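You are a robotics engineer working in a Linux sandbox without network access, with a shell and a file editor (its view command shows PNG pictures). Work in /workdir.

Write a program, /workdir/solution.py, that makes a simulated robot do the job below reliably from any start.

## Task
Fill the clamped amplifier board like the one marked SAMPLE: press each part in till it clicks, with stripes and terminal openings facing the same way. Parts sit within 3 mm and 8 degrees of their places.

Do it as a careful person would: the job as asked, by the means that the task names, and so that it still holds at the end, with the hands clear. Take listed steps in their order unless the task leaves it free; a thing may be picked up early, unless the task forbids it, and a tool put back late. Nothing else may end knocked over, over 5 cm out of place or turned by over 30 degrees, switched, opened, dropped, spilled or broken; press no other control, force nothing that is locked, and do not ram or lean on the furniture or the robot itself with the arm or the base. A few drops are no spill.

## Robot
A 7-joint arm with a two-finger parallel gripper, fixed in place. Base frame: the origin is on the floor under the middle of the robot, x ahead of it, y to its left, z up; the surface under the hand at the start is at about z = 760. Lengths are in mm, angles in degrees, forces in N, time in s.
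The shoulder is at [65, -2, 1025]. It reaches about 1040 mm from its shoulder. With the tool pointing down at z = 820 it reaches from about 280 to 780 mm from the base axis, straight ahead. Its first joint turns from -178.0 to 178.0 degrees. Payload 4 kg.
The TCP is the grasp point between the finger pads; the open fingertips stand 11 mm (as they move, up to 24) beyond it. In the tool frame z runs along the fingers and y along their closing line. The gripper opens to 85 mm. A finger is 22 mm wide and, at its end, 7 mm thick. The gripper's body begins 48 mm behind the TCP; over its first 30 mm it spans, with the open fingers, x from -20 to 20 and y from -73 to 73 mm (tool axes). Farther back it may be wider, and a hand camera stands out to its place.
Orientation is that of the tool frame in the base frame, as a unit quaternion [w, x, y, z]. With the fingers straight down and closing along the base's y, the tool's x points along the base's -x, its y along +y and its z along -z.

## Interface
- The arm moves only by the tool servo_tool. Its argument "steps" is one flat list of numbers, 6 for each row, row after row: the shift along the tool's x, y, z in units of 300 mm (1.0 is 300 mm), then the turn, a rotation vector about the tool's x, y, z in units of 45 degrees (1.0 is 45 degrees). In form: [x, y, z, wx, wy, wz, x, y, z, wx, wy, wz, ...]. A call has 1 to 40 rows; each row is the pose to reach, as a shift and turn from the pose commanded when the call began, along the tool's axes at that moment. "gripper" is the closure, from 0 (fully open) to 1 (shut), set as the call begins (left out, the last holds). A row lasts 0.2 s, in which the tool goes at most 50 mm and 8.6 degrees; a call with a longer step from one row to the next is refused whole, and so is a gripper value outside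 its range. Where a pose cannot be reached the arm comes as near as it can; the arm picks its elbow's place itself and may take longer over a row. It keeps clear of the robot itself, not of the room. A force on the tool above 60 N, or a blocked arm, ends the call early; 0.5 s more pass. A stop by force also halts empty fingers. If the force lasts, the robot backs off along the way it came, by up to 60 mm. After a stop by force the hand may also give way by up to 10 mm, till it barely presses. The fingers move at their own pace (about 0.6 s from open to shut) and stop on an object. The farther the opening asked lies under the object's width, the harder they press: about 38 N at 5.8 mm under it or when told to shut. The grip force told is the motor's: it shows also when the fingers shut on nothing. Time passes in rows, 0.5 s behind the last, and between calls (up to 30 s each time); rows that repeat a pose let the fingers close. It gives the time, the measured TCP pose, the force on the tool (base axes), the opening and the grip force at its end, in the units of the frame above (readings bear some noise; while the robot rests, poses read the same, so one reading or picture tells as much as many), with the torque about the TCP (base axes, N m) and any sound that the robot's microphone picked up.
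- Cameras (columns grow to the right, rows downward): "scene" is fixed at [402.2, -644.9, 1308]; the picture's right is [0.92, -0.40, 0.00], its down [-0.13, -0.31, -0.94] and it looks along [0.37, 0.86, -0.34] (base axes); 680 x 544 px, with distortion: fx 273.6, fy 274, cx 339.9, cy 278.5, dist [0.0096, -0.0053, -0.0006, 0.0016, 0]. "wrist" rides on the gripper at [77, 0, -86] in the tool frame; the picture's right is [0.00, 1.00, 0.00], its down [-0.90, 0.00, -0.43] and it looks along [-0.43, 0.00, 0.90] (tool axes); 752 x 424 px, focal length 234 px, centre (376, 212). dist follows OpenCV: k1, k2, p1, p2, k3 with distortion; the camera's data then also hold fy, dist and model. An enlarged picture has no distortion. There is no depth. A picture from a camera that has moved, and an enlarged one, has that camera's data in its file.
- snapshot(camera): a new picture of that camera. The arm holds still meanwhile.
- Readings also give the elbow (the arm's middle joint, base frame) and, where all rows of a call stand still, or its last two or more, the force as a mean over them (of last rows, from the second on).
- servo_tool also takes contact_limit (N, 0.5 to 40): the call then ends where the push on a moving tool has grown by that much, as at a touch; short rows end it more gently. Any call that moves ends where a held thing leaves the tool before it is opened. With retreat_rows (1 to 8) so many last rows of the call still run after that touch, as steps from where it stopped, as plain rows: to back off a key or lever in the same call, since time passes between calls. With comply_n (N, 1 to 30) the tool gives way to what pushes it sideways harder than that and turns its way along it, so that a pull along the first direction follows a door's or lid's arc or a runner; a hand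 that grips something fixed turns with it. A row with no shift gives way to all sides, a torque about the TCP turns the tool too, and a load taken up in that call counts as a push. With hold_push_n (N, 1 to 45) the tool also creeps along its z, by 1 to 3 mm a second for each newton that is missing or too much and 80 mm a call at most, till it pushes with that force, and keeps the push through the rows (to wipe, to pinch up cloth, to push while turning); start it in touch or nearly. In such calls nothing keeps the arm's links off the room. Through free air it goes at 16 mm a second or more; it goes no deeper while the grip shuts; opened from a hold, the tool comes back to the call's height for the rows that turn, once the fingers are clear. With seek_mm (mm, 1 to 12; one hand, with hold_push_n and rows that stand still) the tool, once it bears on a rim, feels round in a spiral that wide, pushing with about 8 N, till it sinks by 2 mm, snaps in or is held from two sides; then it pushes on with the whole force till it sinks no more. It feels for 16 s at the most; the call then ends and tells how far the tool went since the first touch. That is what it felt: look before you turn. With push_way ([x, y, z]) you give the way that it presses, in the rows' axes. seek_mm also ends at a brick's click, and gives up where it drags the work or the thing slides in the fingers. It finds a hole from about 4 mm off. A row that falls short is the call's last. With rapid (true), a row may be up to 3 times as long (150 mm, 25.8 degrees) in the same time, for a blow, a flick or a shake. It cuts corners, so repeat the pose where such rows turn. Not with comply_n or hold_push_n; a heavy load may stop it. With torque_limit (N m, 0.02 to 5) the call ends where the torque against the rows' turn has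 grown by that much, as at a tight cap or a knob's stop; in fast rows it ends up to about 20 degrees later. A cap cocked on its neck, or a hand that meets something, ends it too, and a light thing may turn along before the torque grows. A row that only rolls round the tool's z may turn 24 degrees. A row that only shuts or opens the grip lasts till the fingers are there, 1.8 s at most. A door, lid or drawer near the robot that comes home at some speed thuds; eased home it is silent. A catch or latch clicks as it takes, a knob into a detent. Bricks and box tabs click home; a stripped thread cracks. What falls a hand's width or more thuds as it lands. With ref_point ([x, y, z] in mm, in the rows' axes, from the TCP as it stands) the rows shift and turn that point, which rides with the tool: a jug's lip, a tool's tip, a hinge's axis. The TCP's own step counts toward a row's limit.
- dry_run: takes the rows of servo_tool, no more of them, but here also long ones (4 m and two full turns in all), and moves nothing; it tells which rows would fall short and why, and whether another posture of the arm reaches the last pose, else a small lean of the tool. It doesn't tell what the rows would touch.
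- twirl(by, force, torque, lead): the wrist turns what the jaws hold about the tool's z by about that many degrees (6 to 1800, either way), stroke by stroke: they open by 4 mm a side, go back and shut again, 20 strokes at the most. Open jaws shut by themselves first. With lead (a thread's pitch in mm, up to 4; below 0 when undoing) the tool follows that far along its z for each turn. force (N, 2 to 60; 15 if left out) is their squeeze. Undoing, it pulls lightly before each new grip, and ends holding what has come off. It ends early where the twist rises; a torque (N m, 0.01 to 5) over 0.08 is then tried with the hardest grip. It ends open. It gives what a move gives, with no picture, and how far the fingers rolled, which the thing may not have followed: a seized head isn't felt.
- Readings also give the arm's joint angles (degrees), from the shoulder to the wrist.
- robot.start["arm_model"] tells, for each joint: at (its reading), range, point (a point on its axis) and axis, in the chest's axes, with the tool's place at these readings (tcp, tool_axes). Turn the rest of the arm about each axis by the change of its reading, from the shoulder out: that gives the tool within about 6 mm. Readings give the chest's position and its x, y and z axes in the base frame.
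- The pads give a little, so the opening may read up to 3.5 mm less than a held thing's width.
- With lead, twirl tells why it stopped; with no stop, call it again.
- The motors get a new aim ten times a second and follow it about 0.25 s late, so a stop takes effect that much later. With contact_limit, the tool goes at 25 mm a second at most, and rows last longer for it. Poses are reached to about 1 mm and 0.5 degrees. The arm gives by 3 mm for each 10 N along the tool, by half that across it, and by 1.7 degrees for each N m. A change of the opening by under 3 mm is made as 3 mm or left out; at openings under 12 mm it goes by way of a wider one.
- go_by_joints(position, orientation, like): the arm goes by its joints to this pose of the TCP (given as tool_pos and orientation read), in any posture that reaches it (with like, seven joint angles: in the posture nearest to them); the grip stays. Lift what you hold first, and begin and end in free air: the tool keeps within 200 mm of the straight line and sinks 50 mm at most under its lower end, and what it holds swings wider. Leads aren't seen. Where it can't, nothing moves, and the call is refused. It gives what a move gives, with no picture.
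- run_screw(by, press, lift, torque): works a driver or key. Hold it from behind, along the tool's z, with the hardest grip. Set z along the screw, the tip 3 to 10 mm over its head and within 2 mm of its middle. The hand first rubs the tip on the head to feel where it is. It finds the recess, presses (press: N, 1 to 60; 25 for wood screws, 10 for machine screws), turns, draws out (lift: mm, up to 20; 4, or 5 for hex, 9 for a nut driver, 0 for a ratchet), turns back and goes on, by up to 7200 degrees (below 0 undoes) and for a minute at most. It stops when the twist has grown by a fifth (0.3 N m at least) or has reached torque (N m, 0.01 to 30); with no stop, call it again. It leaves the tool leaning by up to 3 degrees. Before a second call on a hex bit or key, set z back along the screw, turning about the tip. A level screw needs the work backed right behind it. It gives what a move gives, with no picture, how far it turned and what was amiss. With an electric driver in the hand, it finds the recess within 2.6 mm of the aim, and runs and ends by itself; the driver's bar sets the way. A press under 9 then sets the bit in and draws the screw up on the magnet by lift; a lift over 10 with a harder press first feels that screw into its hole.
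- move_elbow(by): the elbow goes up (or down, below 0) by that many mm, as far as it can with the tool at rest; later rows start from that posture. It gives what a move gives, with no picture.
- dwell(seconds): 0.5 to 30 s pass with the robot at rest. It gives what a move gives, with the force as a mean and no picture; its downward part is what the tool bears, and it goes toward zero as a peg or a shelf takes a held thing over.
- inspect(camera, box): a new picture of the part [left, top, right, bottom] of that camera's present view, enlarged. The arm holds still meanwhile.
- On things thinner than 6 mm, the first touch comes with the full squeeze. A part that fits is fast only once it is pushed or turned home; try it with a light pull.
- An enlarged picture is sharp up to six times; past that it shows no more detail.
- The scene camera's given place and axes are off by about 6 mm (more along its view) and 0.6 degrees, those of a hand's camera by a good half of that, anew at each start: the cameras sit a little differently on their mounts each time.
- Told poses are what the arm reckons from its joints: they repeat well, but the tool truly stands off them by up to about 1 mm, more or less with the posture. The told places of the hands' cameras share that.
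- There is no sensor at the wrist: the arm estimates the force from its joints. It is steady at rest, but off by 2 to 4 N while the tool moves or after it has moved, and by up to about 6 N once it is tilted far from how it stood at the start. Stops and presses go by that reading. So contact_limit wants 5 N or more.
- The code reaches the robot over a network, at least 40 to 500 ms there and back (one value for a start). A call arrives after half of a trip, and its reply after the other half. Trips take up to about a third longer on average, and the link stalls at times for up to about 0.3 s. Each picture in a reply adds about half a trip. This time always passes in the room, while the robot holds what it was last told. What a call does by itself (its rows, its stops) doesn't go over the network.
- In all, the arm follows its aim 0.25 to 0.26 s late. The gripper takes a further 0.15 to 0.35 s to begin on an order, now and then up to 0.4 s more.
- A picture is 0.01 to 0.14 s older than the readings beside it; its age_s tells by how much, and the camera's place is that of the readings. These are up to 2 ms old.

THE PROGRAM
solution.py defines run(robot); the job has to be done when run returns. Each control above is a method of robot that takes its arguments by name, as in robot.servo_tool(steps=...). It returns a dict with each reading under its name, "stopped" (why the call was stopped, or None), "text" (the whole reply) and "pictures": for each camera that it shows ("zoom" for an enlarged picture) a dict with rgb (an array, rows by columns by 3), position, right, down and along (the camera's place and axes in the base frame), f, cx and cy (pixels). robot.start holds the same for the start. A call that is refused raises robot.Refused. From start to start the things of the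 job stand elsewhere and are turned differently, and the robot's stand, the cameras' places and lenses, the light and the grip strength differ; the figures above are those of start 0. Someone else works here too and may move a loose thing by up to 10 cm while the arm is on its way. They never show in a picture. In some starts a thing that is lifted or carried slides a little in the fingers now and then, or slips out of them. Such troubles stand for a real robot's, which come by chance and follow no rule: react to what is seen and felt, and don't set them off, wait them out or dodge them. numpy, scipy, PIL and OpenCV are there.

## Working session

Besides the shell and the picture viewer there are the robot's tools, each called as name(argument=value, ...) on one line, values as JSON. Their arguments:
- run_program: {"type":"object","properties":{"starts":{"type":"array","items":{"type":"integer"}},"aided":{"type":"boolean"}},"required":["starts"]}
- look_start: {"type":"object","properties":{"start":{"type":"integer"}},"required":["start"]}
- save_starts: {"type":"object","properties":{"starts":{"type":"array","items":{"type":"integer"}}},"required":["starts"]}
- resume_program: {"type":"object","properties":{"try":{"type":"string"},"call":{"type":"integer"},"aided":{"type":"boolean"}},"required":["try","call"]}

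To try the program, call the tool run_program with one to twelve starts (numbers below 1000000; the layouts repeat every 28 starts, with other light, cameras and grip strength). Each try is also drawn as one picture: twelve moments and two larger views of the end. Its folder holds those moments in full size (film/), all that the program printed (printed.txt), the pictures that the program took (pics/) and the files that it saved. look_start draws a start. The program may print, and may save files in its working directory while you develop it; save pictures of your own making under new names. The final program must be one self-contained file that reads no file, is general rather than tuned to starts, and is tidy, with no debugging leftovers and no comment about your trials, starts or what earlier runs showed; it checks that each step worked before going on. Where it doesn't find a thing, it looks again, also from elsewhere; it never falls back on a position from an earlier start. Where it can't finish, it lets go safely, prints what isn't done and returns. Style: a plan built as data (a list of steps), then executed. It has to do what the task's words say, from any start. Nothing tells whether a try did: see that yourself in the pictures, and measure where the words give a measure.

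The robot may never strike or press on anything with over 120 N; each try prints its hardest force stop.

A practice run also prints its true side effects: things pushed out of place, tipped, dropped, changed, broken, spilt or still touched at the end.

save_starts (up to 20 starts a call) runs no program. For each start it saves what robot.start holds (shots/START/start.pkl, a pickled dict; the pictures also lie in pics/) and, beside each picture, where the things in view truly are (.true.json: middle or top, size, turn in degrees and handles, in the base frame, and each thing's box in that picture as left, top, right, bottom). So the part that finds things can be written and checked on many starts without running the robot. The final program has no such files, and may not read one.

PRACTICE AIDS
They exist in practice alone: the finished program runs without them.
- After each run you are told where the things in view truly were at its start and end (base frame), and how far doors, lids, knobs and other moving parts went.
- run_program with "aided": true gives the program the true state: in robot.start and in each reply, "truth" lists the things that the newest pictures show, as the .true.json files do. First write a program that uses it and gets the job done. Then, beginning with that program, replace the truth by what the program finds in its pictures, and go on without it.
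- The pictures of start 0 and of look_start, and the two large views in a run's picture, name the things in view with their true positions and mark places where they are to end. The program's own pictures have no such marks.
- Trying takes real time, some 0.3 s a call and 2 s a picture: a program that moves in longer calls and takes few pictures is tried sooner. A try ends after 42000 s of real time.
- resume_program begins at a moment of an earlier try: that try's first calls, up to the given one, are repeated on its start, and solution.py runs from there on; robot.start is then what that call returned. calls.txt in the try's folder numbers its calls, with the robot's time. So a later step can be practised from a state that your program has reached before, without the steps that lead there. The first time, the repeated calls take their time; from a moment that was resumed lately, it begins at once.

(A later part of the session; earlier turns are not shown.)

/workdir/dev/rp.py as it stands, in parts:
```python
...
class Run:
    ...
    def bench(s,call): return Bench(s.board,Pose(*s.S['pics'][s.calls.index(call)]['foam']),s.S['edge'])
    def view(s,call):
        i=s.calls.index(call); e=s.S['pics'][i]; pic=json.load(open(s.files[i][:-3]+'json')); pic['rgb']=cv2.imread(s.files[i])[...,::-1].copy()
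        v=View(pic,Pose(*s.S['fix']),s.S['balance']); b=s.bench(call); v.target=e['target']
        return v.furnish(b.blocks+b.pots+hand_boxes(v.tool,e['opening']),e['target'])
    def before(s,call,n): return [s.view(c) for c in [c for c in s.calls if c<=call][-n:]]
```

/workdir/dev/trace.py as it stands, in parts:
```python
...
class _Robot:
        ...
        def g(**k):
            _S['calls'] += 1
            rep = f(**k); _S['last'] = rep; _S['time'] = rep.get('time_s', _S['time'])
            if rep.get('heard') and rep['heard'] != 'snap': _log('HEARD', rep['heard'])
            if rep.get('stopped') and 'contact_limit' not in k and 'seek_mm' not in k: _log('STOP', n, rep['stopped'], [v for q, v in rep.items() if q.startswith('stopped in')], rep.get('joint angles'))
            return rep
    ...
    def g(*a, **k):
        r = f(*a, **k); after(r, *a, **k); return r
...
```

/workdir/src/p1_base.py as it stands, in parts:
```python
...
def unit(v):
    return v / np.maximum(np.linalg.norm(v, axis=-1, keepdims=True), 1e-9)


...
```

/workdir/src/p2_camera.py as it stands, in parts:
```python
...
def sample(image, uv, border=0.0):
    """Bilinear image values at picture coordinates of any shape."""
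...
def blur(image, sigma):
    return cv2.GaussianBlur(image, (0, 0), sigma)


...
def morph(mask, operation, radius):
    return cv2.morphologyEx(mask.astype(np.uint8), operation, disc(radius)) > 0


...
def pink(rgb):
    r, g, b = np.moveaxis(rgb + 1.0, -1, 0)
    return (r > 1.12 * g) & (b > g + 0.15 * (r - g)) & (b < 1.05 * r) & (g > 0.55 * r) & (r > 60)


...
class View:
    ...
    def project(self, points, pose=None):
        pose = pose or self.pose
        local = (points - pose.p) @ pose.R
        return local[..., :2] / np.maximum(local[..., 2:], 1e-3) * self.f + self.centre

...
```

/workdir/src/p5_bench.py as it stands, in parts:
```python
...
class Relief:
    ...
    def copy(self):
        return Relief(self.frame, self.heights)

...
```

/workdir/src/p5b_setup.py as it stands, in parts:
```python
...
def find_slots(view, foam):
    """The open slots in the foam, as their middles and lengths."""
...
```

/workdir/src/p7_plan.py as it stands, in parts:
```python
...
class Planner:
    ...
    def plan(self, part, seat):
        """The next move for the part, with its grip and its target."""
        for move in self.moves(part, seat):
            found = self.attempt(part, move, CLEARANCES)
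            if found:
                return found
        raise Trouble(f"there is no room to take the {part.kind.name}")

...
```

```bash
cd /workdir; wc -l runs/022_start6/log.txt; sed -n 1,135p runs/022_start6/log.txt | cut -c1-170
```

```text
1287 runs/022_start6/log.txt
[34 57s] sample l5 l6 h7 c6 c6 r6 b6 g6 p7 p6 g5 f7 f7 t4 r7 r8 t5 k9 k7
[68 120s] study red fuse at [228.5  30.8 -11.5] tilt 90 score 0.90 moved 0.4 1
[68 120s] found 19 missing [] low []
[70 126s] foam [271.  -11.8  -7.6] 0.6 slots 12
[74 130s] study relay at [ -7.6 -44.1   8. ] tilt 0 score 0.99 moved 1.2 179
[74 130s] PLAN insert relay lean 0 w 20.0 open 28.0 merit 0.92
[77 134s]   hover match 0.99 shift [-0.2  0.7  0. ] J [ 17.  44. -17.  86.  15.  52. -84.]
[78 138s]   lower left -0.7  Fz -0.8 
[79 139s]   took 20.0 F [-0.1, -0.9, -0.3]
[83 144s]   foam came along True tilt 34 20.9
[84 148s] TROUBLE the relay is stuck in the foam J [ 19.  46. -16.  87.  15.  50. -85.]
[91 156s] foam [271.  -12.1  -7.6] 0.1 slots 13
[95 160s] study relay at [ -7.4 -43.3  10.2] tilt 6 score 0.96 moved 2.5 6
[95 160s] PLAN stand relay lean 16 w 20.0 open 28.0 merit 0.72
[97 165s]   hover match 1.05 shift [0.2 0.1 0. ] J [ 34.  45.  -6.  84.  24.  58. -96.]
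[98 169s]   lower left -0.7  Fz -1.1 
[99 170s]   took 20.0 F [-2.2, 0.2, -0.9]
[103 175s]   foam came along False tilt 42 20.0
[106 179s] foam [270.5 -10.5  -7.6] 0.4 slots 13
[109 184s]   in hand match 0.76 shift [-0.  -0.4 -0.1] turn [-0.   3.4  0. ]
[111 188s]   lower left -0.6  Fz -0.3 
[117 195s] study relay at [ 47.7 -24.3   7.1] tilt 1 score 1.01 moved 1.2 180
[117 195s] PLAN insert relay lean 1 w 16.0 open 24.0 merit 0.81
[120 200s]   hover match 0.96 shift [-0.2  0.1  0. ] J [ 22.  47.  -3.  76.   3.  57. -70.]
[121 204s]   lower left -0.0  Fz -1.3 
[122 205s]   took 15.9 F [0.1, -0.9, -0.6]
[124 212s] STOP servo_tool stopped in row 24: the held thing left the tool; the commanded pose is now the measured one ['the held thing left the tool; the commanded pose 
[124 212s] TROUBLE the arm was stopped on its way: stopped in row 24: the held thing left the tool; the commanded pose is now the measured one J [ 34.  48. -43.  82.  34.
[131 220s] foam [269.2 -10.5  -7.6] -0.3 slots 11
[135 224s] study choke at [-41.2 -35.2   8. ] tilt 0 score 1.13 moved 1.2 15
[135 224s] PLAN stand choke lean 22 w 18.0 open 26.0 merit 0.70
[138 233s]   hover match 1.14 shift [ 0.1 -0.4  0. ] J [42. 43. -3. 90. 32. 52. 68.]
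[139 237s]   lower left 0.1  Fz -1.2 
[140 239s]   took 17.7 F [-0.3, -1.4, -1.5]
[144 245s]   foam came along False tilt 43 17.7
[147 249s] foam [268.2  -9.2  -7.6] 2.3 slots 12
[150 254s]   in hand match 0.87 shift [-2.6 -0.1  5.8] turn [ -36.4   -3.6 -103.6]
[152 260s]   in hand match 0.86 shift [ 0.9  0.1 -1. ] turn [ -37.1   -0.1 -120. ]
[154 266s]   in hand match 0.90 shift [ 1.1  0.2 -1.3] turn [ 54.7   1.5 169.3]
[156 274s]   in hand match 0.89 shift [ 1.  -0.1 -1.2] turn [12.3  1.2 37.8]
[156 274s] TROUBLE the choke does not sit still in the fingers J [33. 65.  2. 40.  3. 92. 18.]
[161 284s]   lower left 2.1 touch Fz -1.1 
[168 293s] foam [268.1  -5.2  -7.6] 8.6 slots 15
[172 297s] study choke at [-10.7  -5.6  11.4] tilt 30 score 0.99 moved 5.7 123
[172 297s] PLAN lay choke lean 30 w 18.0 open 26.0 merit 0.82
[174 306s]   hover match 1.12 shift [-0.4 -0.  -0. ] J [ 24.  40.  11. 103. -62.  36. -74.]
[175 310s]   lower left -0.4  Fz 0.9 
[176 311s]   took 18.0 F [0.2, 1.0, 0.9]
[179 313s]   foam came along False tilt 30 18.0
[182 315s] foam [267.7  -7.6  -7.6] 8.6 slots 16
[185 323s]   lower left 3.8 touch Fz -0.2 
[189 328s] foam [268.5  -7.1  -7.6] 8.6 slots 14
[193 333s] study choke at [-13.1  -0.2  11.7] tilt 0 score 0.89 moved 2.8 91
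[193 333s] PLAN insert choke lean 0 w 18.0 open 26.0 merit 0.82
[196 344s]   hover match 1.16 shift [-0.1 -0.2  0. ] J [  8.  55. -45.  75.  40.  66.  87.]
[197 348s]   lower left -0.2  Fz -0.3 
[198 349s]   took 17.7 F [0.3, -0.6, -1.0]
[201 353s]   in hand match 0.87 shift [-0.2  0.2 -0.3] turn [-0.2  1.1  0. ]
[203 356s]   lower left 4.6 touch Fz 0.2 
[204 364s]   seek [6.7, -5.6, -0.6] None  Fz 6.4
[206 366s]   in hand match 0.77 shift [-5.2 -0.3  6.1] turn [0.1 4.6 0. ]
[208 369s]   lower left -1.6  Fz 2.8 
[209 386s]   seek [-3.1, 2.3, -0.3] None  Fz 7.5
[209 386s]   INSERTED choke NO CLICK off [-3.7 -1.4 -1.9]
[213 395s]   lower left -3.4  Fz -0.3 
[214 413s]   seek [0.3, 0.5, 0.0] None  Fz 7.0
[216 417s] TROUBLE the arm was stopped on its way: it fell short J [-14.  61. -47.  64.  28.  76. 109.]
[225 428s] study NOT FOUND relay at [ 47.5 -24.4   7.1] tilt 1 score 1.00 
[259 490s] study terminal block at [-208.4  -99.2   -8.5] tilt 90 score 0.84 moved 0.8 1
[263 495s] study large capacitor at [-132.    75.8   -0.5] tilt 92 score 0.74 moved 0.8 2
[263 495s] found 18 missing [] low []
[265 499s] foam [266.8  -6.   -7.6] 8.4 slots 13
[269 503s] study relay at [ -81.2 -126.1   -6. ] tilt 90 score 0.91 moved 0.2 0
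[269 503s] PLAN stand relay lean 55 w 20.0 open 28.0 merit 0.31
[272 511s]   hover match 0.90 shift [-0.2 -0.1  0. ] J [  3.  76. -38.  52.   6. 105. 140.]
[273 514s]   lower left -0.3  Fz -2.9 
[274 516s]   took 20.0 F [1.2, -0.5, -2.5]
[277 523s]   in hand match 0.69 shift [0.2 0.1 0.4] turn [ 0.4 -1.   0.1]
[279 527s]   lower left -0.5  Fz -3.4 
[285 533s] study relay at [-46.  -66.4   7.9] tilt 0 score 1.03 moved 0.2 1
[285 533s] PLAN insert relay lean 0 w 16.0 open 24.0 merit 0.81
[287 539s]   hover match 1.01 shift [-0.8  0.4  0. ] J [ 15.  42. -25.  93.  22.  51.  95.]
[288 543s]   lower left 0.1  Fz -1.6 
[289 544s]   took 15.9 F [0.2, 0.4, -1.5]
[292 548s]   in hand match 0.73 shift [-0.6  0.   1.3] turn [ 0.2  0.6 -0.2]
[294 552s]   lower left 1.2 touch Fz 0.6 
[295 562s]   seek [-0.3, -0.3, -1.3] snap 2: it sank and bears again, or is held from two sides;  Fz 0.9
[295 562s]   INSERTED relay click off [ 0.1 -0.   0. ]
[299 569s] foam [266.9  -5.9  -7.6] 8.4 slots 13
[303 574s] study blue fuse at [150.7 -51.7 -11.5] tilt 90 score 0.92 moved 0.3 1
[303 574s] PLAN lay blue fuse lean 0 w 19.0 open 27.0 merit 0.73
[305 582s]   hover match 0.78 shift [ 0.1 -0.2 -0. ] J [ 20.  54.  13.  66. -12.  62. -25.]
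[306 586s]   lower left 0.3  Fz -1.1 
[307 588s]   took 18.8 F [0.2, -0.8, -0.9]
[310 594s]   lower left -0.3  Fz 1.8 
[314 599s] foam [268.7  -4.   -7.6] 8.9 slots 13
[318 604s] study blue fuse at [10.1 -4.6  3. ] tilt 81 score 0.74 moved 2.0 10
[318 604s] PLAN lay blue fuse lean 4 w 19.0 open 27.0 merit 0.51
[321 612s] TROUBLE the blue fuse is no longer where it was J [ 33.  51.   9.  69.  -5.  64. -48.]
[328 621s] foam [268.2  -4.   -7.6] 8.9 slots 14
[334 627s] study NOT FOUND blue fuse at [10.1 -4.6  3. ] tilt 81 score 0.74 
[369 697s] study terminal block at [226.3 -55.2  -8. ] tilt 90 score 0.75 moved 0.6 0
[373 705s] study terminal block at [-208.9 -101.7   -8.9] tilt 90 score 0.88 moved 1.0 1
[377 711s] study large capacitor at [-131.5   73.1   -1.6] tilt 90 score 0.73 moved 1.0 4
[377 711s] found 17 missing [] low []
[379 716s] foam [268.5  -3.6  -7.6] 8.9 slots 14
[383 720s] study blue fuse at [31.6 49.5  2.4] tilt 90 score 0.76 moved 1.8 2
[383 720s] PLAN lay blue fuse lean 0 w 19.0 open 27.0 merit 0.72
[385 727s]   hover match 0.79 shift [ 0.3 -0.  -0. ] J [ 27.  56.  -3.  57.   3.  67. -50.]
[386 731s]   lower left -0.0  Fz -1.4 
[387 732s]   took 18.8 F [0.2, -0.7, -1.4]
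[390 734s]   foam came along True tilt 0 18.8
[395 742s]   foam came along False tilt 44 18.8
[398 745s] foam [268.2  -3.9  -7.6] 8.9 slots 14
[401 752s]   lower left 1.5 touch Fz -0.1 
[405 757s] foam [268.4  -3.9  -7.6] 8.9 slots 14
[409 762s] study blue fuse at [-13.2  -3.5   2.5] tilt 90 score 0.80 moved 1.3 1
[409 762s] PLAN stand blue fuse lean 64 w 19.0 open 27.0 merit -0.02
[411 768s]   hover match 0.81 shift [0.6 0.2 0. ] J [  92.   68.   50.  104.   45.   26. -133.]
[412 773s]   lower left 0.1  Fz 0.0 
[413 775s]   took 18.8 F [-2.1, 0.8, 0.2]
[416 782s]   in hand match 0.22 shift [-4.  -0.1  2.2] turn [ 0.4 21.6 -0.2]
[416 782s] TROUBLE the blue fuse sits badly in the fingers J [ 28.  74.  -8.  25.  18. 105.  23.]
[421 792s]   lower left 0.7 touch Fz 0.2 
[428 801s] foam [267.8  -3.3  -7.6] 8.4 slots 17
[432 804s] study choke at [-234.1   83.7   16.1] tilt 90 score 0.89 moved 0.4 175
[432 804s] PLAN lay choke lean 15 w 18.0 open 26.0 merit 0.87
[434 812s]   hover match 0.98 shift [-0.3  0.2  0. ] J [ 26.  59. -41.  66.  21.  64.  76.]
[435 816s]   lower left 0.1  Fz 2.4 
[436 818s]   took 18.0 F [-0.5, -0.3, 3.1]
[439 831s]   lower left -0.9  Fz 0.5 
[443 836s] foam [267.7  -5.6  -7.6] 8.2 slots 17
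[447 840s] study choke at [28.5 47.4  7.5] tilt 90 score 0.84 moved 5.8 162
[447 840s] PLAN stand choke lean 64 w 18.0 open 26.0 merit 0.41
[449 848s]   hover match 0.84 shift [-0.5  0.6  0. ] J [-35.  86. -71.  97.  27.  15.  67.]
```

```bash
cd /workdir; ls runs/022_start6 | head -30; sed -n 136,420p runs/022_start6/log.txt | grep -v -e ' foam \[' -e 'took' -e 'STOP' -e 'hover match' | grep -v 'lower left -\?0\.[0-9]  Fz' | sed -e 's/ [0-9]*s\]/]/' -e 's/  */ /g' -e 's/capacitor/cap/' -e 's/the arm was stopped on its way: //' | cut -c1-105
```

```text
calls.txt
film
film.png
log.txt
pics
printed.txt
shots0.jpg
shots1.jpg
shots10.jpg
shots11.jpg
shots12.jpg
shots13.jpg
shots14.jpg
shots15.jpg
shots16.jpg
shots17.jpg
shots18.jpg
shots2.jpg
shots3.jpg
shots4.jpg
shots5.jpg
shots6.jpg
shots7.jpg
shots8.jpg
shots9.jpg
solution.py
state.pkl
[454] in hand match 0.65 shift [ 1.3 0.2 -0.8] turn [-0.7 0.3 -1.2]
[456] lower left 4.8 touch Fz -0.6 
[459] lower left 4.8 touch Fz -2.0 
[462] lower left 4.6 touch Fz -1.4 
[465] lower left 4.5 touch Fz -2.1 
[468] lower left 4.7 touch Fz -0.8 
[471] lower left 4.8 touch Fz -1.9 
[474] lower left 4.6 touch Fz -1.7 
[477] lower left 4.5 touch Fz -2.0 
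[480] lower left 4.6 touch Fz -1.6 
[481] TROUBLE the pins of the choke do not find the slot J [ 18. 66. -21. 48. 15. 95. -12.]
[486] lower left 0.9 touch Fz -0.5 
[497] study choke at [22.9 36.8 11.5] tilt 24 score 0.91 moved 3.4 128
[497] PLAN stand choke lean 24 w 18.0 open 26.0 merit 0.72
[500] lower left -1.4 Fz -0.3 
[505] foam came along False tilt 38 17.1
[511] in hand match 0.93 shift [-0.6 -0. 0.2] turn [-0.4 -1.9 -0. ]
[513] lower left 4.4 touch Fz -0.8 
[516] lower left 4.6 touch Fz -0.6 
[519] lower left 4.6 touch Fz -0.5 
[522] lower left 4.4 touch Fz -1.7 
[525] lower left 4.3 touch Fz -0.4 
[531] study choke at [ 42.4 -22.5 12.7] tilt 0 score 0.74 moved 7.0 0
[531] PLAN insert choke lean 0 w 18.0 open 26.0 merit 0.86
[533] TROUBLE the choke is no longer where it was J [ 0. 58. -52. 73. 46. 69. 90.]
[544] study knob at [ 58.8 -157.4 -8.3] tilt 1 score 0.91 moved 1.2 2
[544] PLAN insert knob lean 0 w 16.0 open 24.0 merit 0.86
[552] in hand match 0.76 shift [ 0.1 0.2 -0.1] turn [-0.2 0.4 0. ]
[554] lower left 1.4 touch Fz -0.4 
[555] seek [0.1, 0.0, -4.2] None 2: it sank and bears again, or is held from two sides; Fz 8.7
[555] INSERTED knob NO CLICK off [-0.3 0.8 -2.8]
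[559] lower left 3.3 touch Fz 0.3 
[560] seek [0.0, 0.1, 0.0] None Fz 5.8
[567] study green cap at [ -35.7 -127.9 -9.2] tilt 90 score 0.79 moved 1.8 2
[567] PLAN lay green cap lean 0 w 13.0 open 21.0 merit 0.98
[574] lower left -1.7 Fz -1.3 
[582] study green cap at [26. 41.1 5.9] tilt 93 score 0.71 moved 2.4 15
[582] PLAN stand green cap lean 55 w 13.0 open 21.0 merit 0.24
[590] in hand match 0.19 shift [ 1.2 0.4 -1.8] turn [-1.9 -2.1 -2.1]
[598] study green cap at [-45.8 18.4 9.9] tilt 0 score 0.77 moved 1.8 21
[598] PLAN insert green cap lean 0 w 13.0 open 21.0 merit 0.88
[605] in hand match 0.33 shift [-6.3 -0.3 6.7] turn [ 1. -0.4 -129.2]
[607] in hand match 0.53 shift [-0.4 -0. 0.5] turn [-1. 0.1 61.2]
[607] TROUBLE the green cap sits badly in the fingers J [ 67. 48. 17. 74. -14. 59. -43.]
[612] lower left -2.3 touch Fz -0.3 
[625] study green cap at [33.1 32.2 5.6] tilt 90 score 0.68 moved 15.6 120
[625] PLAN stand green cap lean 50 w 13.0 open 21.0 merit 0.25
[632] foam came along False tilt 50 12.8
[635] TROUBLE the green cap sits badly in the fingers J [22. 37. -2. 82. 1. 61. 51.]
[640] lower left -0.5 touch Fz -0.7 
[651] study purple cap at [ 155.8 -109.2 -7.9] tilt 91 score 0.87 moved 0.5 2
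[651] PLAN stand purple cap lean 50 w 13.0 open 21.0 merit 0.27
[658] in hand match 0.25 shift [ 1.5 -0. -0.9] turn [2.3 6.1 1.6]
[660] in hand match 0.25 shift [ 0.2 0. -0.2] turn [-0. 1.2 -0.1]
[668] study purple cap at [-50.7 16.6 9.3] tilt 1 score 0.90 moved 2.9 23
[668] PLAN insert purple cap lean 1 w 13.0 open 21.0 merit 0.87
[676] in hand match 0.57 shift [ 1.1 -0.1 -1.6] turn [ -0.3 1.4 -90.1]
[678] in hand match 0.70 shift [ 0.3 -0. -0.4] turn [ 0.1 -0. 0.3]
[680] lower left 7.5 touch Fz 0.1 
[681] seek [4.8, -11.1, -0.4] None Fz 5.1
[683] in hand match 0.70 shift [ 0.1 -0. -0.5] turn [ 0.1 1.4 -0.5]
[685] lower left 7.5 touch Fz 0.1 
[686] seek [-9.5, -3.1, -0.6] None Fz 6.9
[688] in hand match 0.69 shift [-0.2 -0. -0.6] turn [-0.1 1.1 0.2]
[690] lower left 7.2 touch Fz -1.1 
[691] seek [-2.9, 6.2, -0.1] None Fz 3.6
[693] in hand match 0.68 shift [-0.1 -0. -0.2] turn [-0. 0.4 0.2]
[695] lower left 7.0 touch Fz -1.7 
[696] seek [6.1, -9.2, -3.2] None 2: it sank and bears again, or is held from two sides; Fz -1.3
[698] in hand match 0.81 shift [-7.7 -0.3 5.1] turn [ 2. 7.7 13.6]
[701] seek [-9.1, 4.9, 0.0] None Fz 6.8
[701] INSERTED purple cap NO CLICK off [-7.1 -2.5 -0.5]
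[705] lower left -4.0 Fz -1.2 
[706] seek [0.5, 0.2, 0.1] None Fz 6.6
[713] study terminal block at [227.4 -52.7 -8. ] tilt 90 score 0.75 moved 0.3 1
[713] PLAN lay terminal block lean 0 w 20.0 open 28.0 merit 0.90
[730] study terminal block at [-61. 36.8 4.8] tilt 91 score 0.61 moved 1.7 1
[730] PLAN stand terminal block lean 55 w 20.0 open 28.0 merit 0.11
[737] in hand match 0.10 shift [-1.6 -0. 2. ] turn [0. 0.3 0. ]
[737] TROUBLE the terminal block is not to be seen in the fingers J [ 35. 69. -6. 42. 15. 104. 14.]
[742] lower left -2.7 touch Fz -0.8 
[753] study terminal block at [-48.3 31.5 4.2] tilt 89 score 0.63 moved 10.0 53
[753] PLAN lay terminal block lean 0 w 20.0 open 28.0 merit 0.81
[760] foam came along False tilt 0 20.0
[766] lower left -1.4 Fz -0.9 
[776] study terminal block at [-59.6 37.6 4.2] tilt 91 score 0.60 moved 2.5 1
[776] PLAN stand terminal block lean 55 w 20.0 open 28.0 merit 0.08
[783] in hand match 0.14 shift [-0. -0. 2.7] turn [ 0.3 9.4 -0.1]
[783] TROUBLE the terminal block is not to be seen in the fingers J [ 36. 68. -3. 42. 12. 104. 15.]
[788] lower left -3.4 touch Fz -1.1 
[799] study film cap at [ 5.7 -130.5 -9. ] tilt 90 score 0.88 moved 0.4 1
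[799] PLAN lay film cap lean 0 w 18.0 open 26.0 merit 0.87
[814] study film cap at [-23.7 40.2 3.2] tilt 92 score 0.79 moved 1.8 179
[814] PLAN stand film cap lean 60 w 18.0 open 26.0 merit 0.06
[821] in hand match 0.86 shift [-0.7 0.1 1.7] turn [-0.4 -2.2 0.2]
[823] lower left 3.7 touch Fz 1.7 
[829] study film cap at [73.9 42.6 8.5] tilt 21 score 0.69 moved 18.2 21
[829] PLAN stand film cap lean 15 w 18.0 open 26.0 merit 0.73
[836] in hand match 0.96 shift [-8. -0.1 10.2] turn [ 0.4 -9.3 -0.2]
[838] in hand match 0.93 shift [-0.4 -0.1 0.6] turn [ 0.3 0.6 -0.1]
[846] study film cap at [72.5 64.5 3.6] tilt 89 score 0.77 moved 5.6 89
[846] PLAN lay film cap lean 2 w 18.0 open 26.0 merit 0.75
[849] lower left -1.2 Fz 1.6 
[853] foam came along False tilt 2 18.0
[859] lower left -2.0 Fz -0.8 
[867] study film cap at [-23.3 41. 3.5] tilt 91 score 0.82 moved 1.9 2
[867] PLAN stand film cap lean 60 w 18.0 open 26.0 merit 0.08
[874] in hand match 0.84 shift [-0.4 0.3 0.3] turn [-0.2 -2. 0.2]
[883] study film cap at [75. 60.5 7.4] tilt 0 score 1.06 moved 0.7 1
[883] PLAN insert film cap lean 0 w 10.0 open 18.0 merit 0.80
[886] lower left -2.8 Fz -1.9 
[890] in hand match 0.93 shift [-7.2 -0.2 7.3] turn [-0.1 8.5 0.1]
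[892] in hand match 0.91 shift [ 0.1 -0. -0.3] turn [ 0.1 -0.3 0. ]
[894] lower left -1.7 Fz 2.8 
[895] seek [-4.6, 5.3, -5.9] snap 2: it sank and bears again, or is held from two sides; Fz -0.4
[895] INSERTED film cap click off [-7.1 0.3 -7.6]
[905] study terminal block at [-71.1 -8.4 4.9] tilt 90 score 0.64 moved 9.6 46
[905] PLAN lay terminal block lean 1 w 20.0 open 28.0 merit 0.83
[912] foam came along False tilt 1 20.0
[928] study terminal block at [-48.1 40.7 4.7] tilt 91 score 0.59 moved 1.4 2
[928] PLAN stand terminal block lean 55 w 20.0 open 28.0 merit 0.08
[935] in hand match 0.19 shift [-0.2 0.3 1.5] turn [ 0.4 -0. -0.1]
[945] study terminal block at [-47.3 -66.4 6.9] tilt 1 score 0.60 moved 0.7 2
[945] PLAN insert terminal block lean 1 w 12.0 open 20.0 merit 0.80
[953] in hand match 0.06 shift [0.1 0.1 0.8] turn [-0. 2.7 -0.3]
[953] TROUBLE the terminal block is not to be seen in the fingers J [ 46. 44. -15. 86. 14. 52. 69.]
[958] lower left 2.6 touch Fz -0.4 
[971] study terminal block at [-49.4 23.1 5.9] tilt 90 score 0.52 moved 17.1 90
[971] PLAN lay terminal block lean 0 w 20.0 open 28.0 merit 0.89
[978] foam came along False tilt 0 20.0
[994] study terminal block at [-60.1 37.2 5.4] tilt 90 score 0.56 moved 1.3 1
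[994] PLAN stand terminal block lean 55 w 20.0 open 28.0 merit 0.14
[1002] in hand match 0.11 shift [ 0.4 0.3 -0.1] turn [0.1 7. 0.1]
[1002] TROUBLE the terminal block is not to be seen in the fingers J [ 34. 68. -9. 44. 17. 103. 12.]
[1007] lower left -0.4 touch Fz -1.4 
[1018] study red fuse at [230.3 -7.5 -11.5] tilt 90 score 0.89 moved 0.4 1
[1018] PLAN lay red fuse lean 0 w 20.4 open 28.4 merit 0.39
[1034] study red fuse at [-24.8 -39.3 2. ] tilt 89 score 0.77 moved 1.1 4
[1034] TROUBLE there is no room to take the red fuse J [ 7. 36. -30. 100. 23. 50. 58.]
[1043] study red fuse at [-24.8 -40.7 2.4] tilt 90 score 0.89 moved 1.5 5
[1043] PLAN lay red fuse lean 0 w 19.0 open 27.0 merit 0.72
[1059] study red fuse at [-13.6 -43.6 2.5] tilt 90 score 0.86 moved 1.7 1
[1059] PLAN stand red fuse lean 64 w 19.0 open 27.0 merit -0.02
[1067] in hand match 0.88 shift [-1.5 -0. 1.7] turn [-0. 6.2 0. ]
[1069] in hand match 0.95 shift [-0.9 0. 1.3] turn [-0.1 7. 0.1]
[1069] TROUBLE the red fuse sits badly in the fingers J [36. 66. -2. 46. 10. 99. 15.]
[1074] lower left -0.5 touch Fz -0.4 
[1085] study heat sink at [163.1 50.7 -3.7] tilt 90 score 0.94 moved 0.3 1
[1085] PLAN lay heat sink lean 0 w 35.0 open 43.0 merit 0.35
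[1100] study heat sink at [-10.5 -45. 9.5] tilt 90 score 0.73 moved 3.7 1
[1100] PLAN stand heat sink lean 55 w 40.0 open 46.0 merit 0.25
[1108] in hand match 0.49 shift [-0.3 -0. 2.1] turn [-0.2 5.8 0.2]
[1110] lower left -1.2 Fz 0.3 
[1116] study heat sink at [74.6 62.1 13.7] tilt 0 score 0.72 moved 1.2 1
[1116] PLAN stand heat sink lean 0 w 40.0 open 48.0 merit 0.84
[1123] in hand match 0.53 shift [0.6 0. 1.4] turn [ 0.1 -0.4 -0. ]
[1125] lower left -1.6 Fz -1.7 
```

```bash
cd /workdir; cat > dev/shots.py <<'EOF'
# usage: shots.py RUN regex lo hi  -> /tmp/g.jpg with crops whose log line matches
import sys,re,glob,cv2,numpy as np
d=sorted(glob.glob(f'/workdir/runs/{sys.argv[1]}*'))[0]; pat=sys.argv[2]; lo,hi=int(sys.argv[3]),int(sys.argv[4]); i=0; L=[]; C={}
for line in open(d+'/log.txt'):
    n=2 if '] study' in line else 1 if 'hover match' in line or 'in hand match' in line else 0
    c=int(line[1:].split()[0]) if line[0]=='[' else -1
    for k in range(i,i+n):
        if lo<=c<=hi and re.search(pat,line):
            im=C.setdefault(k//35,cv2.imread(f'{d}/shots{k//35}.jpg')); r,q=divmod(k%35,7); L.append(im[200*r:200*r+200,200*q:200*q+200])
    i+=n
L=L[:35]; L+=[0*L[0]]*(-len(L)%7); cv2.imwrite('/tmp/g.jpg',np.vstack([np.hstack(L[i:i+7]) for i in range(0,len(L),7)]))
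EOF
python dev/shots.py 022 'in hand' 0 1070
```

```text
(no output)
```

View /tmp/g.jpg

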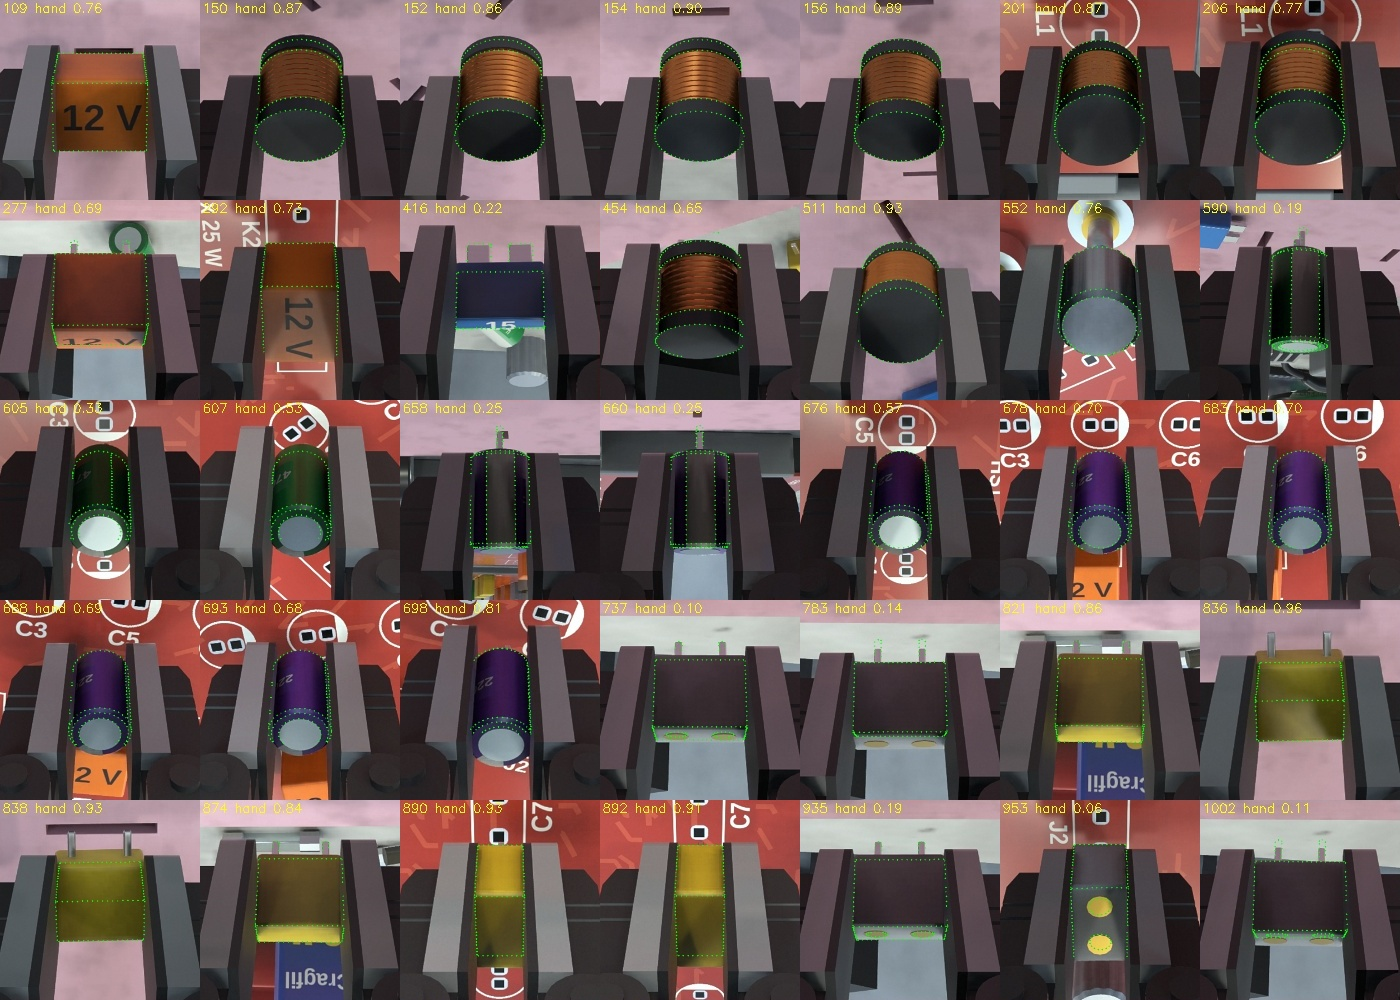

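```bash
cd /workdir; L=runs/022_start6/log.txt; grep TROUBLE $L | sed -e 's/^[^T]*TROUBLE //' -e 's/ J \[.*//' -e 's/row [0-9]*/row/' -e 's/the \(relay\|choke\|.*fuse\|.*capacitor\|terminal block\|heat sink\|knob\)/X/' | cut -c1-80| sort | uniq -c | sort -rn; grep -c ' took' $L; python - <<'EOF'
import re,numpy as np
first=False;out=[];prev=None
for l in open('/workdir/runs/022_start6/log.txt'):
    if 'PLAN' in l: plan=l.split('PLAN')[1].split(' w ')[0]
    if ' took' in l: first=True
    if 'in hand' in l and first:
        first=False; s=[float(x) for x in re.search(r'shift \[(.*?)\]',l).group(1).split()]
        out.append(f"{l[1:].split()[0]}:{plan.split()[0][:2]}{plan.split()[1][:3]} {.74*s[0]+.67*s[2]:.1f}")
print(' | '.join(out))
EOF
grep -B4 'TROUBLE.*left the tool' $L | grep -e PLAN -e TROUBLE| cut -c1-90; grep -B2 'TROUBLE.*fell short' $L | grep -v STOP | sed -e 's/  */ /g' -e 's/the arm was stopped on its way: //'| cut -c1-120 | head -40
```

```text
     14 there is no room to take X
     14 the arm was stopped on its way: it fell short
     12 X sits badly in the fingers
      8 X has something in the fingers' way
      7 X is not to be seen in the fingers
      5 the arm was stopped on its way: stopped in row: the held thing left the tool; th
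      3 X does not sit still in the fingers
      2 the arm could not rise: it fell short
      2 X is no longer where it was
      1 the pins of X do not find the slot
      1 X is stuck in the foam
      1 X does not find its holes
      1 X does not come upright
121
109:strel -0.1 | 150:stcho 2.0 | 201:incho -0.3 | 277:strel 0.4 | 292:inrel 0.4 | 416:stblu -1.5 | 454:stcho 0.4 | 511:stcho -0.3 | 552:inkno 0.0 | 590:stgre -0.3 | 605:ingre -0.2 | 658:stpur 0.5 | 676:inpur -0.3 | 737:stter 0.2 | 783:stter 1.8 | 821:stfil 0.6 | 836:stfil 0.9 | 874:stfil -0.1 | 890:infil -0.4 | 935:stter 0.9 | 953:inter 0.6 | 1002:stter 0.2 | 1067:stred 0.0 | 1108:sthea 1.2 | 1123:sthea 1.4 | 1139:sthea 0.1 | 1154:sthea 0.6 | 1169:sthea 0.3 | 1184:sthea 1.5 | 1204:sthea -0.2 | 1221:sthea -0.1 | 1386:stgre 0.5 | 1409:ingre 0.3 | 1454:stgre 1.1 | 1532:stgre 1.9 | 1613:stgre 1.6 | 1654:stlar 0.2 | 1723:inlar 1.1 | 1789:stred -0.4 | 1859:strel 2.4 | 1876:inrel -0.6 | 1917:stter 0.1 | 1934:inter 0.4 | 2183:stblu 0.9 | 2222:stter -0.0 | 2245:inter 0.1 | 2364:stter 1.7 | 2387:stcho 0.4 | 2493:stcho 0.1 | 2538:stpur 1.0 | 2568:inpur 0.6 | 2586:inkno 0.4 | 2719:stlar -0.0 | 2737:inlar 0.6 | 2778:stgre 2.6 | 2830:stgre 1.3 | 2924:stter 0.1 | 2941:inter -0.6 | 3093:stter -0.0 | 3168:stfil 0.3 | 3229:stcho -0.5 | 3246:incho 3.8 | 3376:stgre 2.0 | 3409:stgre 1.2 | 3426:ingre -0.0 | 3484:stgre 1.8 | 3532:stgre 0.3
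[124 212s] TROUBLE the arm was stopped on its way: stopped in row 24: the held thing left 
[2020 3828s] TROUBLE the arm was stopped on its way: stopped in row 24: the held thing lef
[2391 4470s] TROUBLE the arm was stopped on its way: stopped in row 6: the held thing left
[2618 4907s] TROUBLE the arm was stopped on its way: stopped in row 12: the held thing lef
[3135 5772s] TROUBLE the arm was stopped on its way: stopped in row 4: the held thing left
[213 395s] lower left -3.4 Fz -0.3 
[214 413s] seek [0.3, 0.5, 0.0] None Fz 7.0
[216 417s] TROUBLE it fell short J [-14. 61. -47. 64. 28. 76. 109.]
--
[1665 3124s] lower left 24.7 touch Fz -0.6 
[1665 3124s] TROUBLE the large capacitor has something in the fingers' way J [ 57. 40. 45. 111. -60. 47. -168.]
[1671 3132s] TROUBLE it fell short J [ 70. 85. 117. 85. -87. 117. -175.]
[1675 3136s] TROUBLE it fell short J [ 70. 80. 117. 82. -82. 118. -175.]
[1679 3141s] TROUBLE it fell short J [ 68. 77. 116. 78. -81. 118. -175.]
[1683 3146s] TROUBLE it fell short J [ 63. 75. 115. 73. -82. 118. -176.]
[1687 3150s] TROUBLE it fell short J [ 60. 76. 115. 70. -84. 117. -175.]
[1691 3156s] TROUBLE it fell short J [ 63. 78. 115. 73. -85. 117. -175.]
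[1695 3161s] TROUBLE it fell short J [ 66. 80. 116. 75. -87. 117. -175.]
[1699 3166s] TROUBLE it fell short J [ 66. 77. 116. 74. -84. 117. -175.]
[1703 3172s] TROUBLE it fell short J [ 66. 74. 114. 72. -82. 118. -175.]
[1707 3177s] TROUBLE it fell short J [ 69. 79. 112. 76. -84. 114. -175.]
--
[1740 3259s] lower left 3.5 touch Fz -0.8 
[1741 3277s] seek [-1.5, -3.7, -1.0] snap Fz 6.6
[1742 3278s] TROUBLE the arm could not rise: it fell short J [ 57. 54. -14. 52. 12. 77. 67.]
--
[2683 5002s] found 9 missing [] low []
[2685 5006s] foam [270. -2.2 -7.6] 5.7 slots 14
[2688 5013s] TROUBLE it fell short J [ 11. 68. -21. 1. 21. 110. 9.]
--
[3176 5851s] study film capacitor at [74.6 74.6 7.5] tilt 5 score 0.74 moved 13.9 180
[3176 5851s] PLAN insert film capacitor lean 5 w 10.0 open 18.0 merit 0.83
[3177 5854s] TROUBLE it fell short J [ 34. 71. 17. 1. -18. 107. -72.]
[3179 5857s] TROUBLE the arm could not rise: it fell short J [ 34. 70. 19. 2. -19. 107. -72.]
--
[3327 6198s] TROUBLE there is no room to take the blue fuse J [ 64. 69. 0. 22. 2. 103. 9.]
[3332 6208s] foam [271.5 -1.9 -7.6] 6.0 slots 9
[3337 6216s] TROUBLE it fell short J [ 52. 70. -7. 3. 8. 107. 50.]
```

```bash
cd /workdir; L=runs/022_start6/log.txt; F() { sed -e 's/ [0-9]*s\]/]/' -e 's/  */ /g' -e 's/capacitor/cap/' -e 's/the arm was stopped on its way: //' -e 's/ score / s/' | cut -c1-112; }; grep -B4 "TROUBLE.*fingers' way" $L | grep -v -e '^--' -e TROUBLE | F; echo; grep -B1 "TROUBLE.*no room" $L | grep study | F; echo; grep -e INSERTED -e seek $L | tail -n +17 | F; grep -A3 'PLAN stand heat' $L | grep PLAN | F | head -4
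```

```text
[1662] study large cap at [-87.6 -69.3 20.5] tilt 20 s0.67 moved 7.1 33
[1662] PLAN insert large cap lean 16 w 25.0 open 33.0 merit 0.88
[1664] hover match 0.66 shift [0.2 0.7 0. ] J [ 57. 39. 46. 110. -59. 49. -169.]
[1665] lower left 24.7 touch Fz -0.6 
[1806] study green cap at [ 39.9 -49.3 6.4] tilt 90 s0.81 moved 8.5 101
[1806] PLAN lay green cap lean 0 w 13.0 open 21.0 merit 0.99
[1808] hover match 0.80 shift [0.5 0.5 0. ] J [ 32. 46. 16. 81. -13. 55. -61.]
[1809] lower left 15.6 touch Fz -0.7 
[1820] study green cap at [ 39.8 -47.5 6. ] tilt 90 s0.74 moved 1.2 0
[1820] PLAN lay green cap lean 0 w 13.0 open 21.0 merit 0.98
[1822] hover match 0.71 shift [-0.3 0.2 -0. ] J [ 7. 49. -30. 80. 27. 58. 89.]
[1823] lower left 13.2 touch Fz -0.1 
[2548] study purple cap at [ 2.9 19. 9.6] tilt 1 s0.95 moved 1.9 19
[2548] PLAN insert purple cap lean 0 w 13.0 open 21.0 merit 0.88
[2550] hover match 0.98 shift [0.2 0.2 0. ] J [ 48. 54. 39. 71. -34. 66. -27.]
[2551] lower left 2.3 Fz 2.2 
[3186] study film cap at [74.7 74.7 7.3] tilt 3 s0.71 moved 0.2 3
[3186] PLAN insert film cap lean 3 w 10.0 open 18.0 merit 0.80
[3188] hover match 0.33 shift [-0.7 0.6 -0. ] J [ 18. 62. -21. 46. 18. 72. 108.]
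[3189] lower left 2.0 Fz 2.9 
[3200] study choke at [-22.7 -25.8 12. ] tilt 30 s1.05 moved 0.5 2
[3200] PLAN lay choke lean 30 w 18.0 open 26.0 merit 0.81
[3202] hover match 1.09 shift [ 0.2 -1. -0. ] J [ 21. 48. 13. 84. -45. 64. -53.]
[3203] lower left 10.3 touch Fz 0.6 
[3568] study choke at [-25.5 -15.1 12. ] tilt 29 s0.92 moved 5.1 128
[3568] PLAN lay choke lean 30 w 18.0 open 26.0 merit 0.81
[3571] hover match 1.11 shift [ 0.3 0.5 -0. ] J [41. 64. -0. 48. 20. 92. 37.]
[3572] lower left 10.6 touch Fz -1.1 
[3583] study choke at [-25.2 -14.4 12. ] tilt 22 s0.88 moved 0.3 116
[3583] PLAN stand choke lean 25 w 18.0 open 26.0 merit 0.69
[3585] hover match 0.85 shift [-0. 0. 0.] J [36. 59. -9. 57. 25. 84. 69.]
[3586] lower left 10.3 touch Fz 0.3 

[1034] study red fuse at [-24.8 -39.3 2. ] tilt 89 s0.77 moved 1.1 4
[1285] study heat sink at [ 66.5 137. 3.9] tilt 163 s0.79 moved 0.9 0
[1361] study purple cap at [128. 138.9 -6.8] tilt 90 s0.64 moved 0.9 142
[1370] study purple cap at [128.1 139. -7.2] tilt 90 s0.62 moved 0.4 1
[1751] study red fuse at [-70. -19. 1.9] tilt 90 s0.86 moved 2.2 4
[1797] study red fuse at [-97.9 -38.2 2.5] tilt 90 s0.86 moved 15.3 174
[2848] study heat sink at [ 56.8 135.3 3.2] tilt 162 s0.89 moved 0.9 2
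[2857] study heat sink at [ 58. 133.7 3.4] tilt 163 s0.85 moved 0.4 1
[3316] study red fuse at [-71.5 0.2 1.9] tilt 88 s0.84 moved 2.2 13
[3327] study blue fuse at [-317.2 157.4 -10.4] tilt 83 s0.62 moved 1.1 8
[3550] study heat sink at [ 58.2 136.6 3.2] tilt 163 s0.90 moved 1.2 1
[3559] study heat sink at [ 59.8 135.1 3.3] tilt 163 s0.86 moved 0.2 0
[3597] study purple cap at [121.2 140.1 -6.9] tilt 90 s0.80 moved 0.7 3
[3606] study purple cap at [120.4 139.3 -7.4] tilt 90 s0.79 moved 0.5 1

[895] seek [-4.6, 5.3, -5.9] snap 2: it sank and bears again, or is held from two sides; Fz -0.4
[895] INSERTED film cap click off [-7.1 0.3 -7.6]
[1726] seek [-4.0, 3.5, -1.9] None 2: it sank and bears again, or is held from two sides; Fz 1.9
[1731] seek [7.5, -6.0, -0.7] None Fz 4.9
[1736] seek [-3.1, 2.9, -4.6] None 2: it sank and bears again, or is held from two sides; Fz 0.3
[1736] INSERTED large cap NO CLICK off [-3. 0.5 0.4]
[1741] seek [-1.5, -3.7, -1.0] snap Fz 6.6
[1879] seek [0.2, -0.8, -1.3] snap 2: it sank and bears again, or is held from two sides; Fz -0.7
[1879] INSERTED relay click off [ 1.1 -0. 1.7]
[1937] seek [0.1, -0.4, -1.1] snap 2: it sank and bears again, or is held from two sides; Fz -0.2
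[1937] INSERTED terminal block click off [ 0.6 0.3 -0.2]
[2571] seek [0.8, -1.2, -9.0] snap 2: it sank and bears again, or is held from two sides; Fz 0.7
[2571] INSERTED purple cap click off [ 0.9 0.4 -1.5]
[2589] seek [0.6, -0.3, -8.5] snap 2: it sank and bears again, or is held from two sides; Fz -0.8
[2589] INSERTED knob click off [ 0.5 0.6 -6.7]
[2740] seek [0.8, -0.8, -3.3] snap 2: it sank and bears again, or is held from two sides; Fz 2.0
[2740] INSERTED large cap click off [ 0.8 -0.3 -1. ]
[3251] seek [-1.8, -2.2, -0.4] None Fz 8.4
[3256] seek [-2.6, -2.1, -0.1] None Fz 7.6
[3261] seek [-2.3, -2.5, -0.1] None Fz 7.5
[3266] seek [3.5, 4.9, 0.1] None Fz 5.7
[3271] seek [-2.9, 2.3, 0.0] None Fz 7.8
[3429] seek [0.0, -0.5, -6.8] snap 2: it sank and bears again, or is held from two sides; Fz 1.6
[3429] INSERTED green cap click off [ 0.8 -0. -0.7]
[1100] PLAN stand heat sink lean 55 w 40.0 open 46.0 merit 0.25
[1116] PLAN stand heat sink lean 0 w 40.0 open 48.0 merit 0.84
[1131] PLAN stand heat sink lean 0 w 40.0 open 48.0 merit 0.85
[1147] PLAN stand heat sink lean 0 w 40.0 open 48.0 merit 0.85
```

View /workdir/runs/022_start6/film.png

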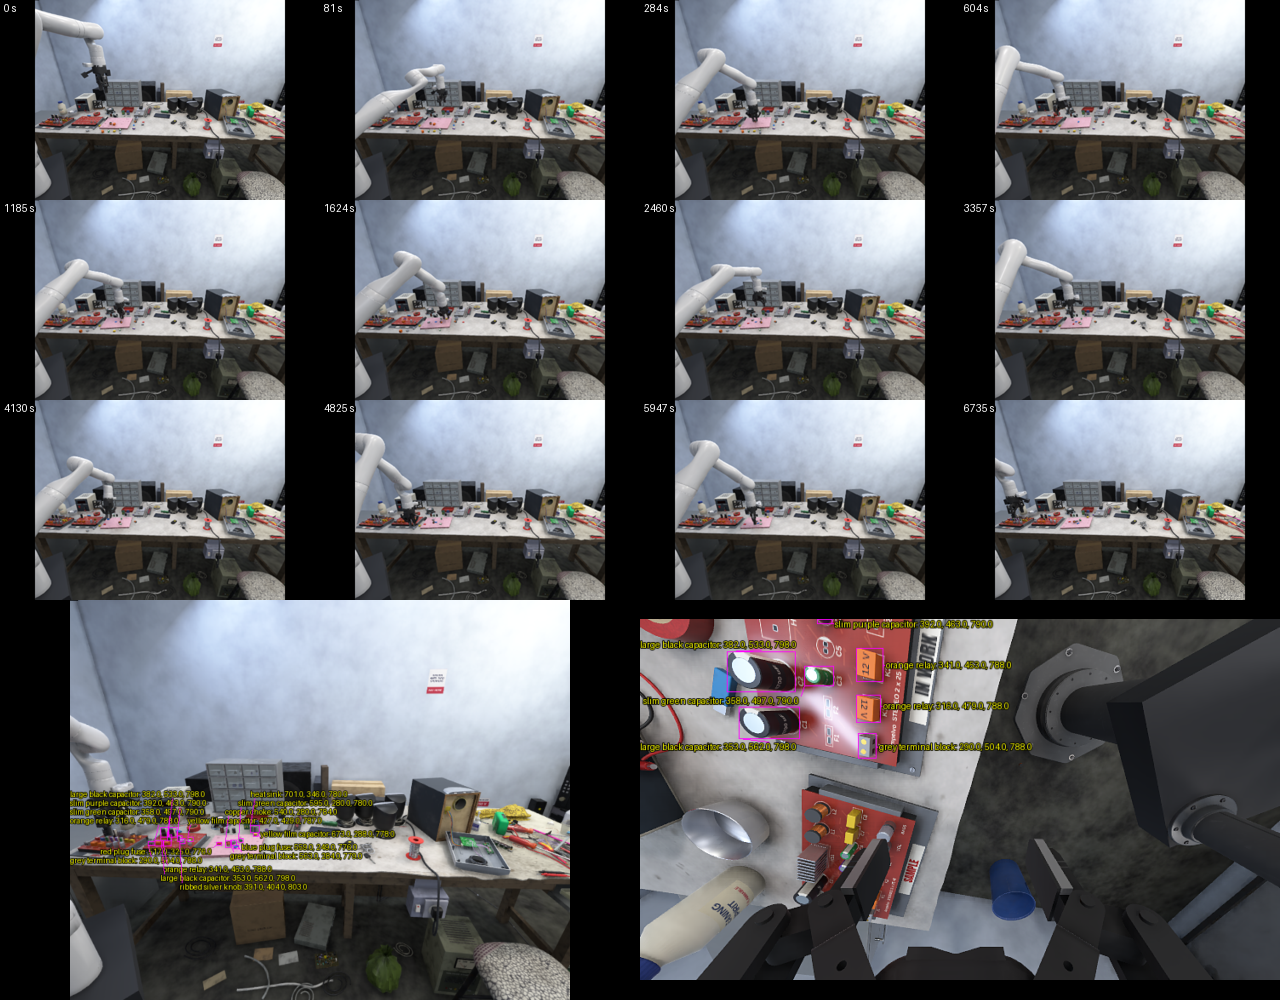

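```bash
cd /workdir
cat > /tmp/a.py <<'EOF'
exec(open('/workdir/dev/rp.py').read())
r=Run(22); L=[]
v=r.view(443); b=r.bench(445); im=np.clip(v.rgb[...,::-1],0,255).astype('u1').copy()
for m,l in find_slots(v,b.foam):
    u,w=v.project(m); cv2.putText(im,f'{l:.0f}',(int(u),int(w)-6),0,.5,(0,255,0),1)
L.append(im)
for c in (454,447,445,1359): L.append(np.clip(r.view(c).rgb[...,::-1],0,255).astype('u1'))
for c in (390,83,103,144,179,395,505,632,760,853,912,978):
    a,bb=r.before(c,2); point=a.target
    points = point + (np.indices((70, 70)).reshape(2, -1).T - 35.0) @ np.eye(2, 3)
    then, now = a.project(points), bb.project(points)
    def detail(view, uv):
        green = np.log(view.rgb[..., 1] + 12)
        foam = morph(pink(blur(view.rgb, 2)) & (view.backdrop != "hand"), cv2.MORPH_ERODE, 8).astype(np.float32)
        wide = blur(green * foam, 3 * view.zoom) / (blur(foam, 3 * view.zoom) + 1e-3)
        return sample((blur(green, 0.5 * view.zoom) - wide).clip(-0.03, 0.03) * foam, uv)
    f=unit(detail(a,then)); print(c, round(f@unit(detail(bb,then)),2), round(f@unit(detail(bb,now)),2))
L.append(np.clip(r.view(390).rgb[...,::-1],0,255).astype('u1'))
L=[cv2.resize(x,(660,372)) for x in L]
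cv2.imwrite('/tmp/g.jpg',np.vstack([np.hstack(L[i:i+2]) for i in (0,2,4)]))
EOF
python /tmp/a.py
```

```text
390 0.48 0.46
83 0.68 0.16
103 0.16 0.81
144 0.19 0.61
179 -0.04 0.51
395 0.3 0.48
505 0.04 0.53
632 0.52 0.64
760 0.27 0.6
853 0.24 0.73
912 0.28 0.56
978 0.11 0.63
```

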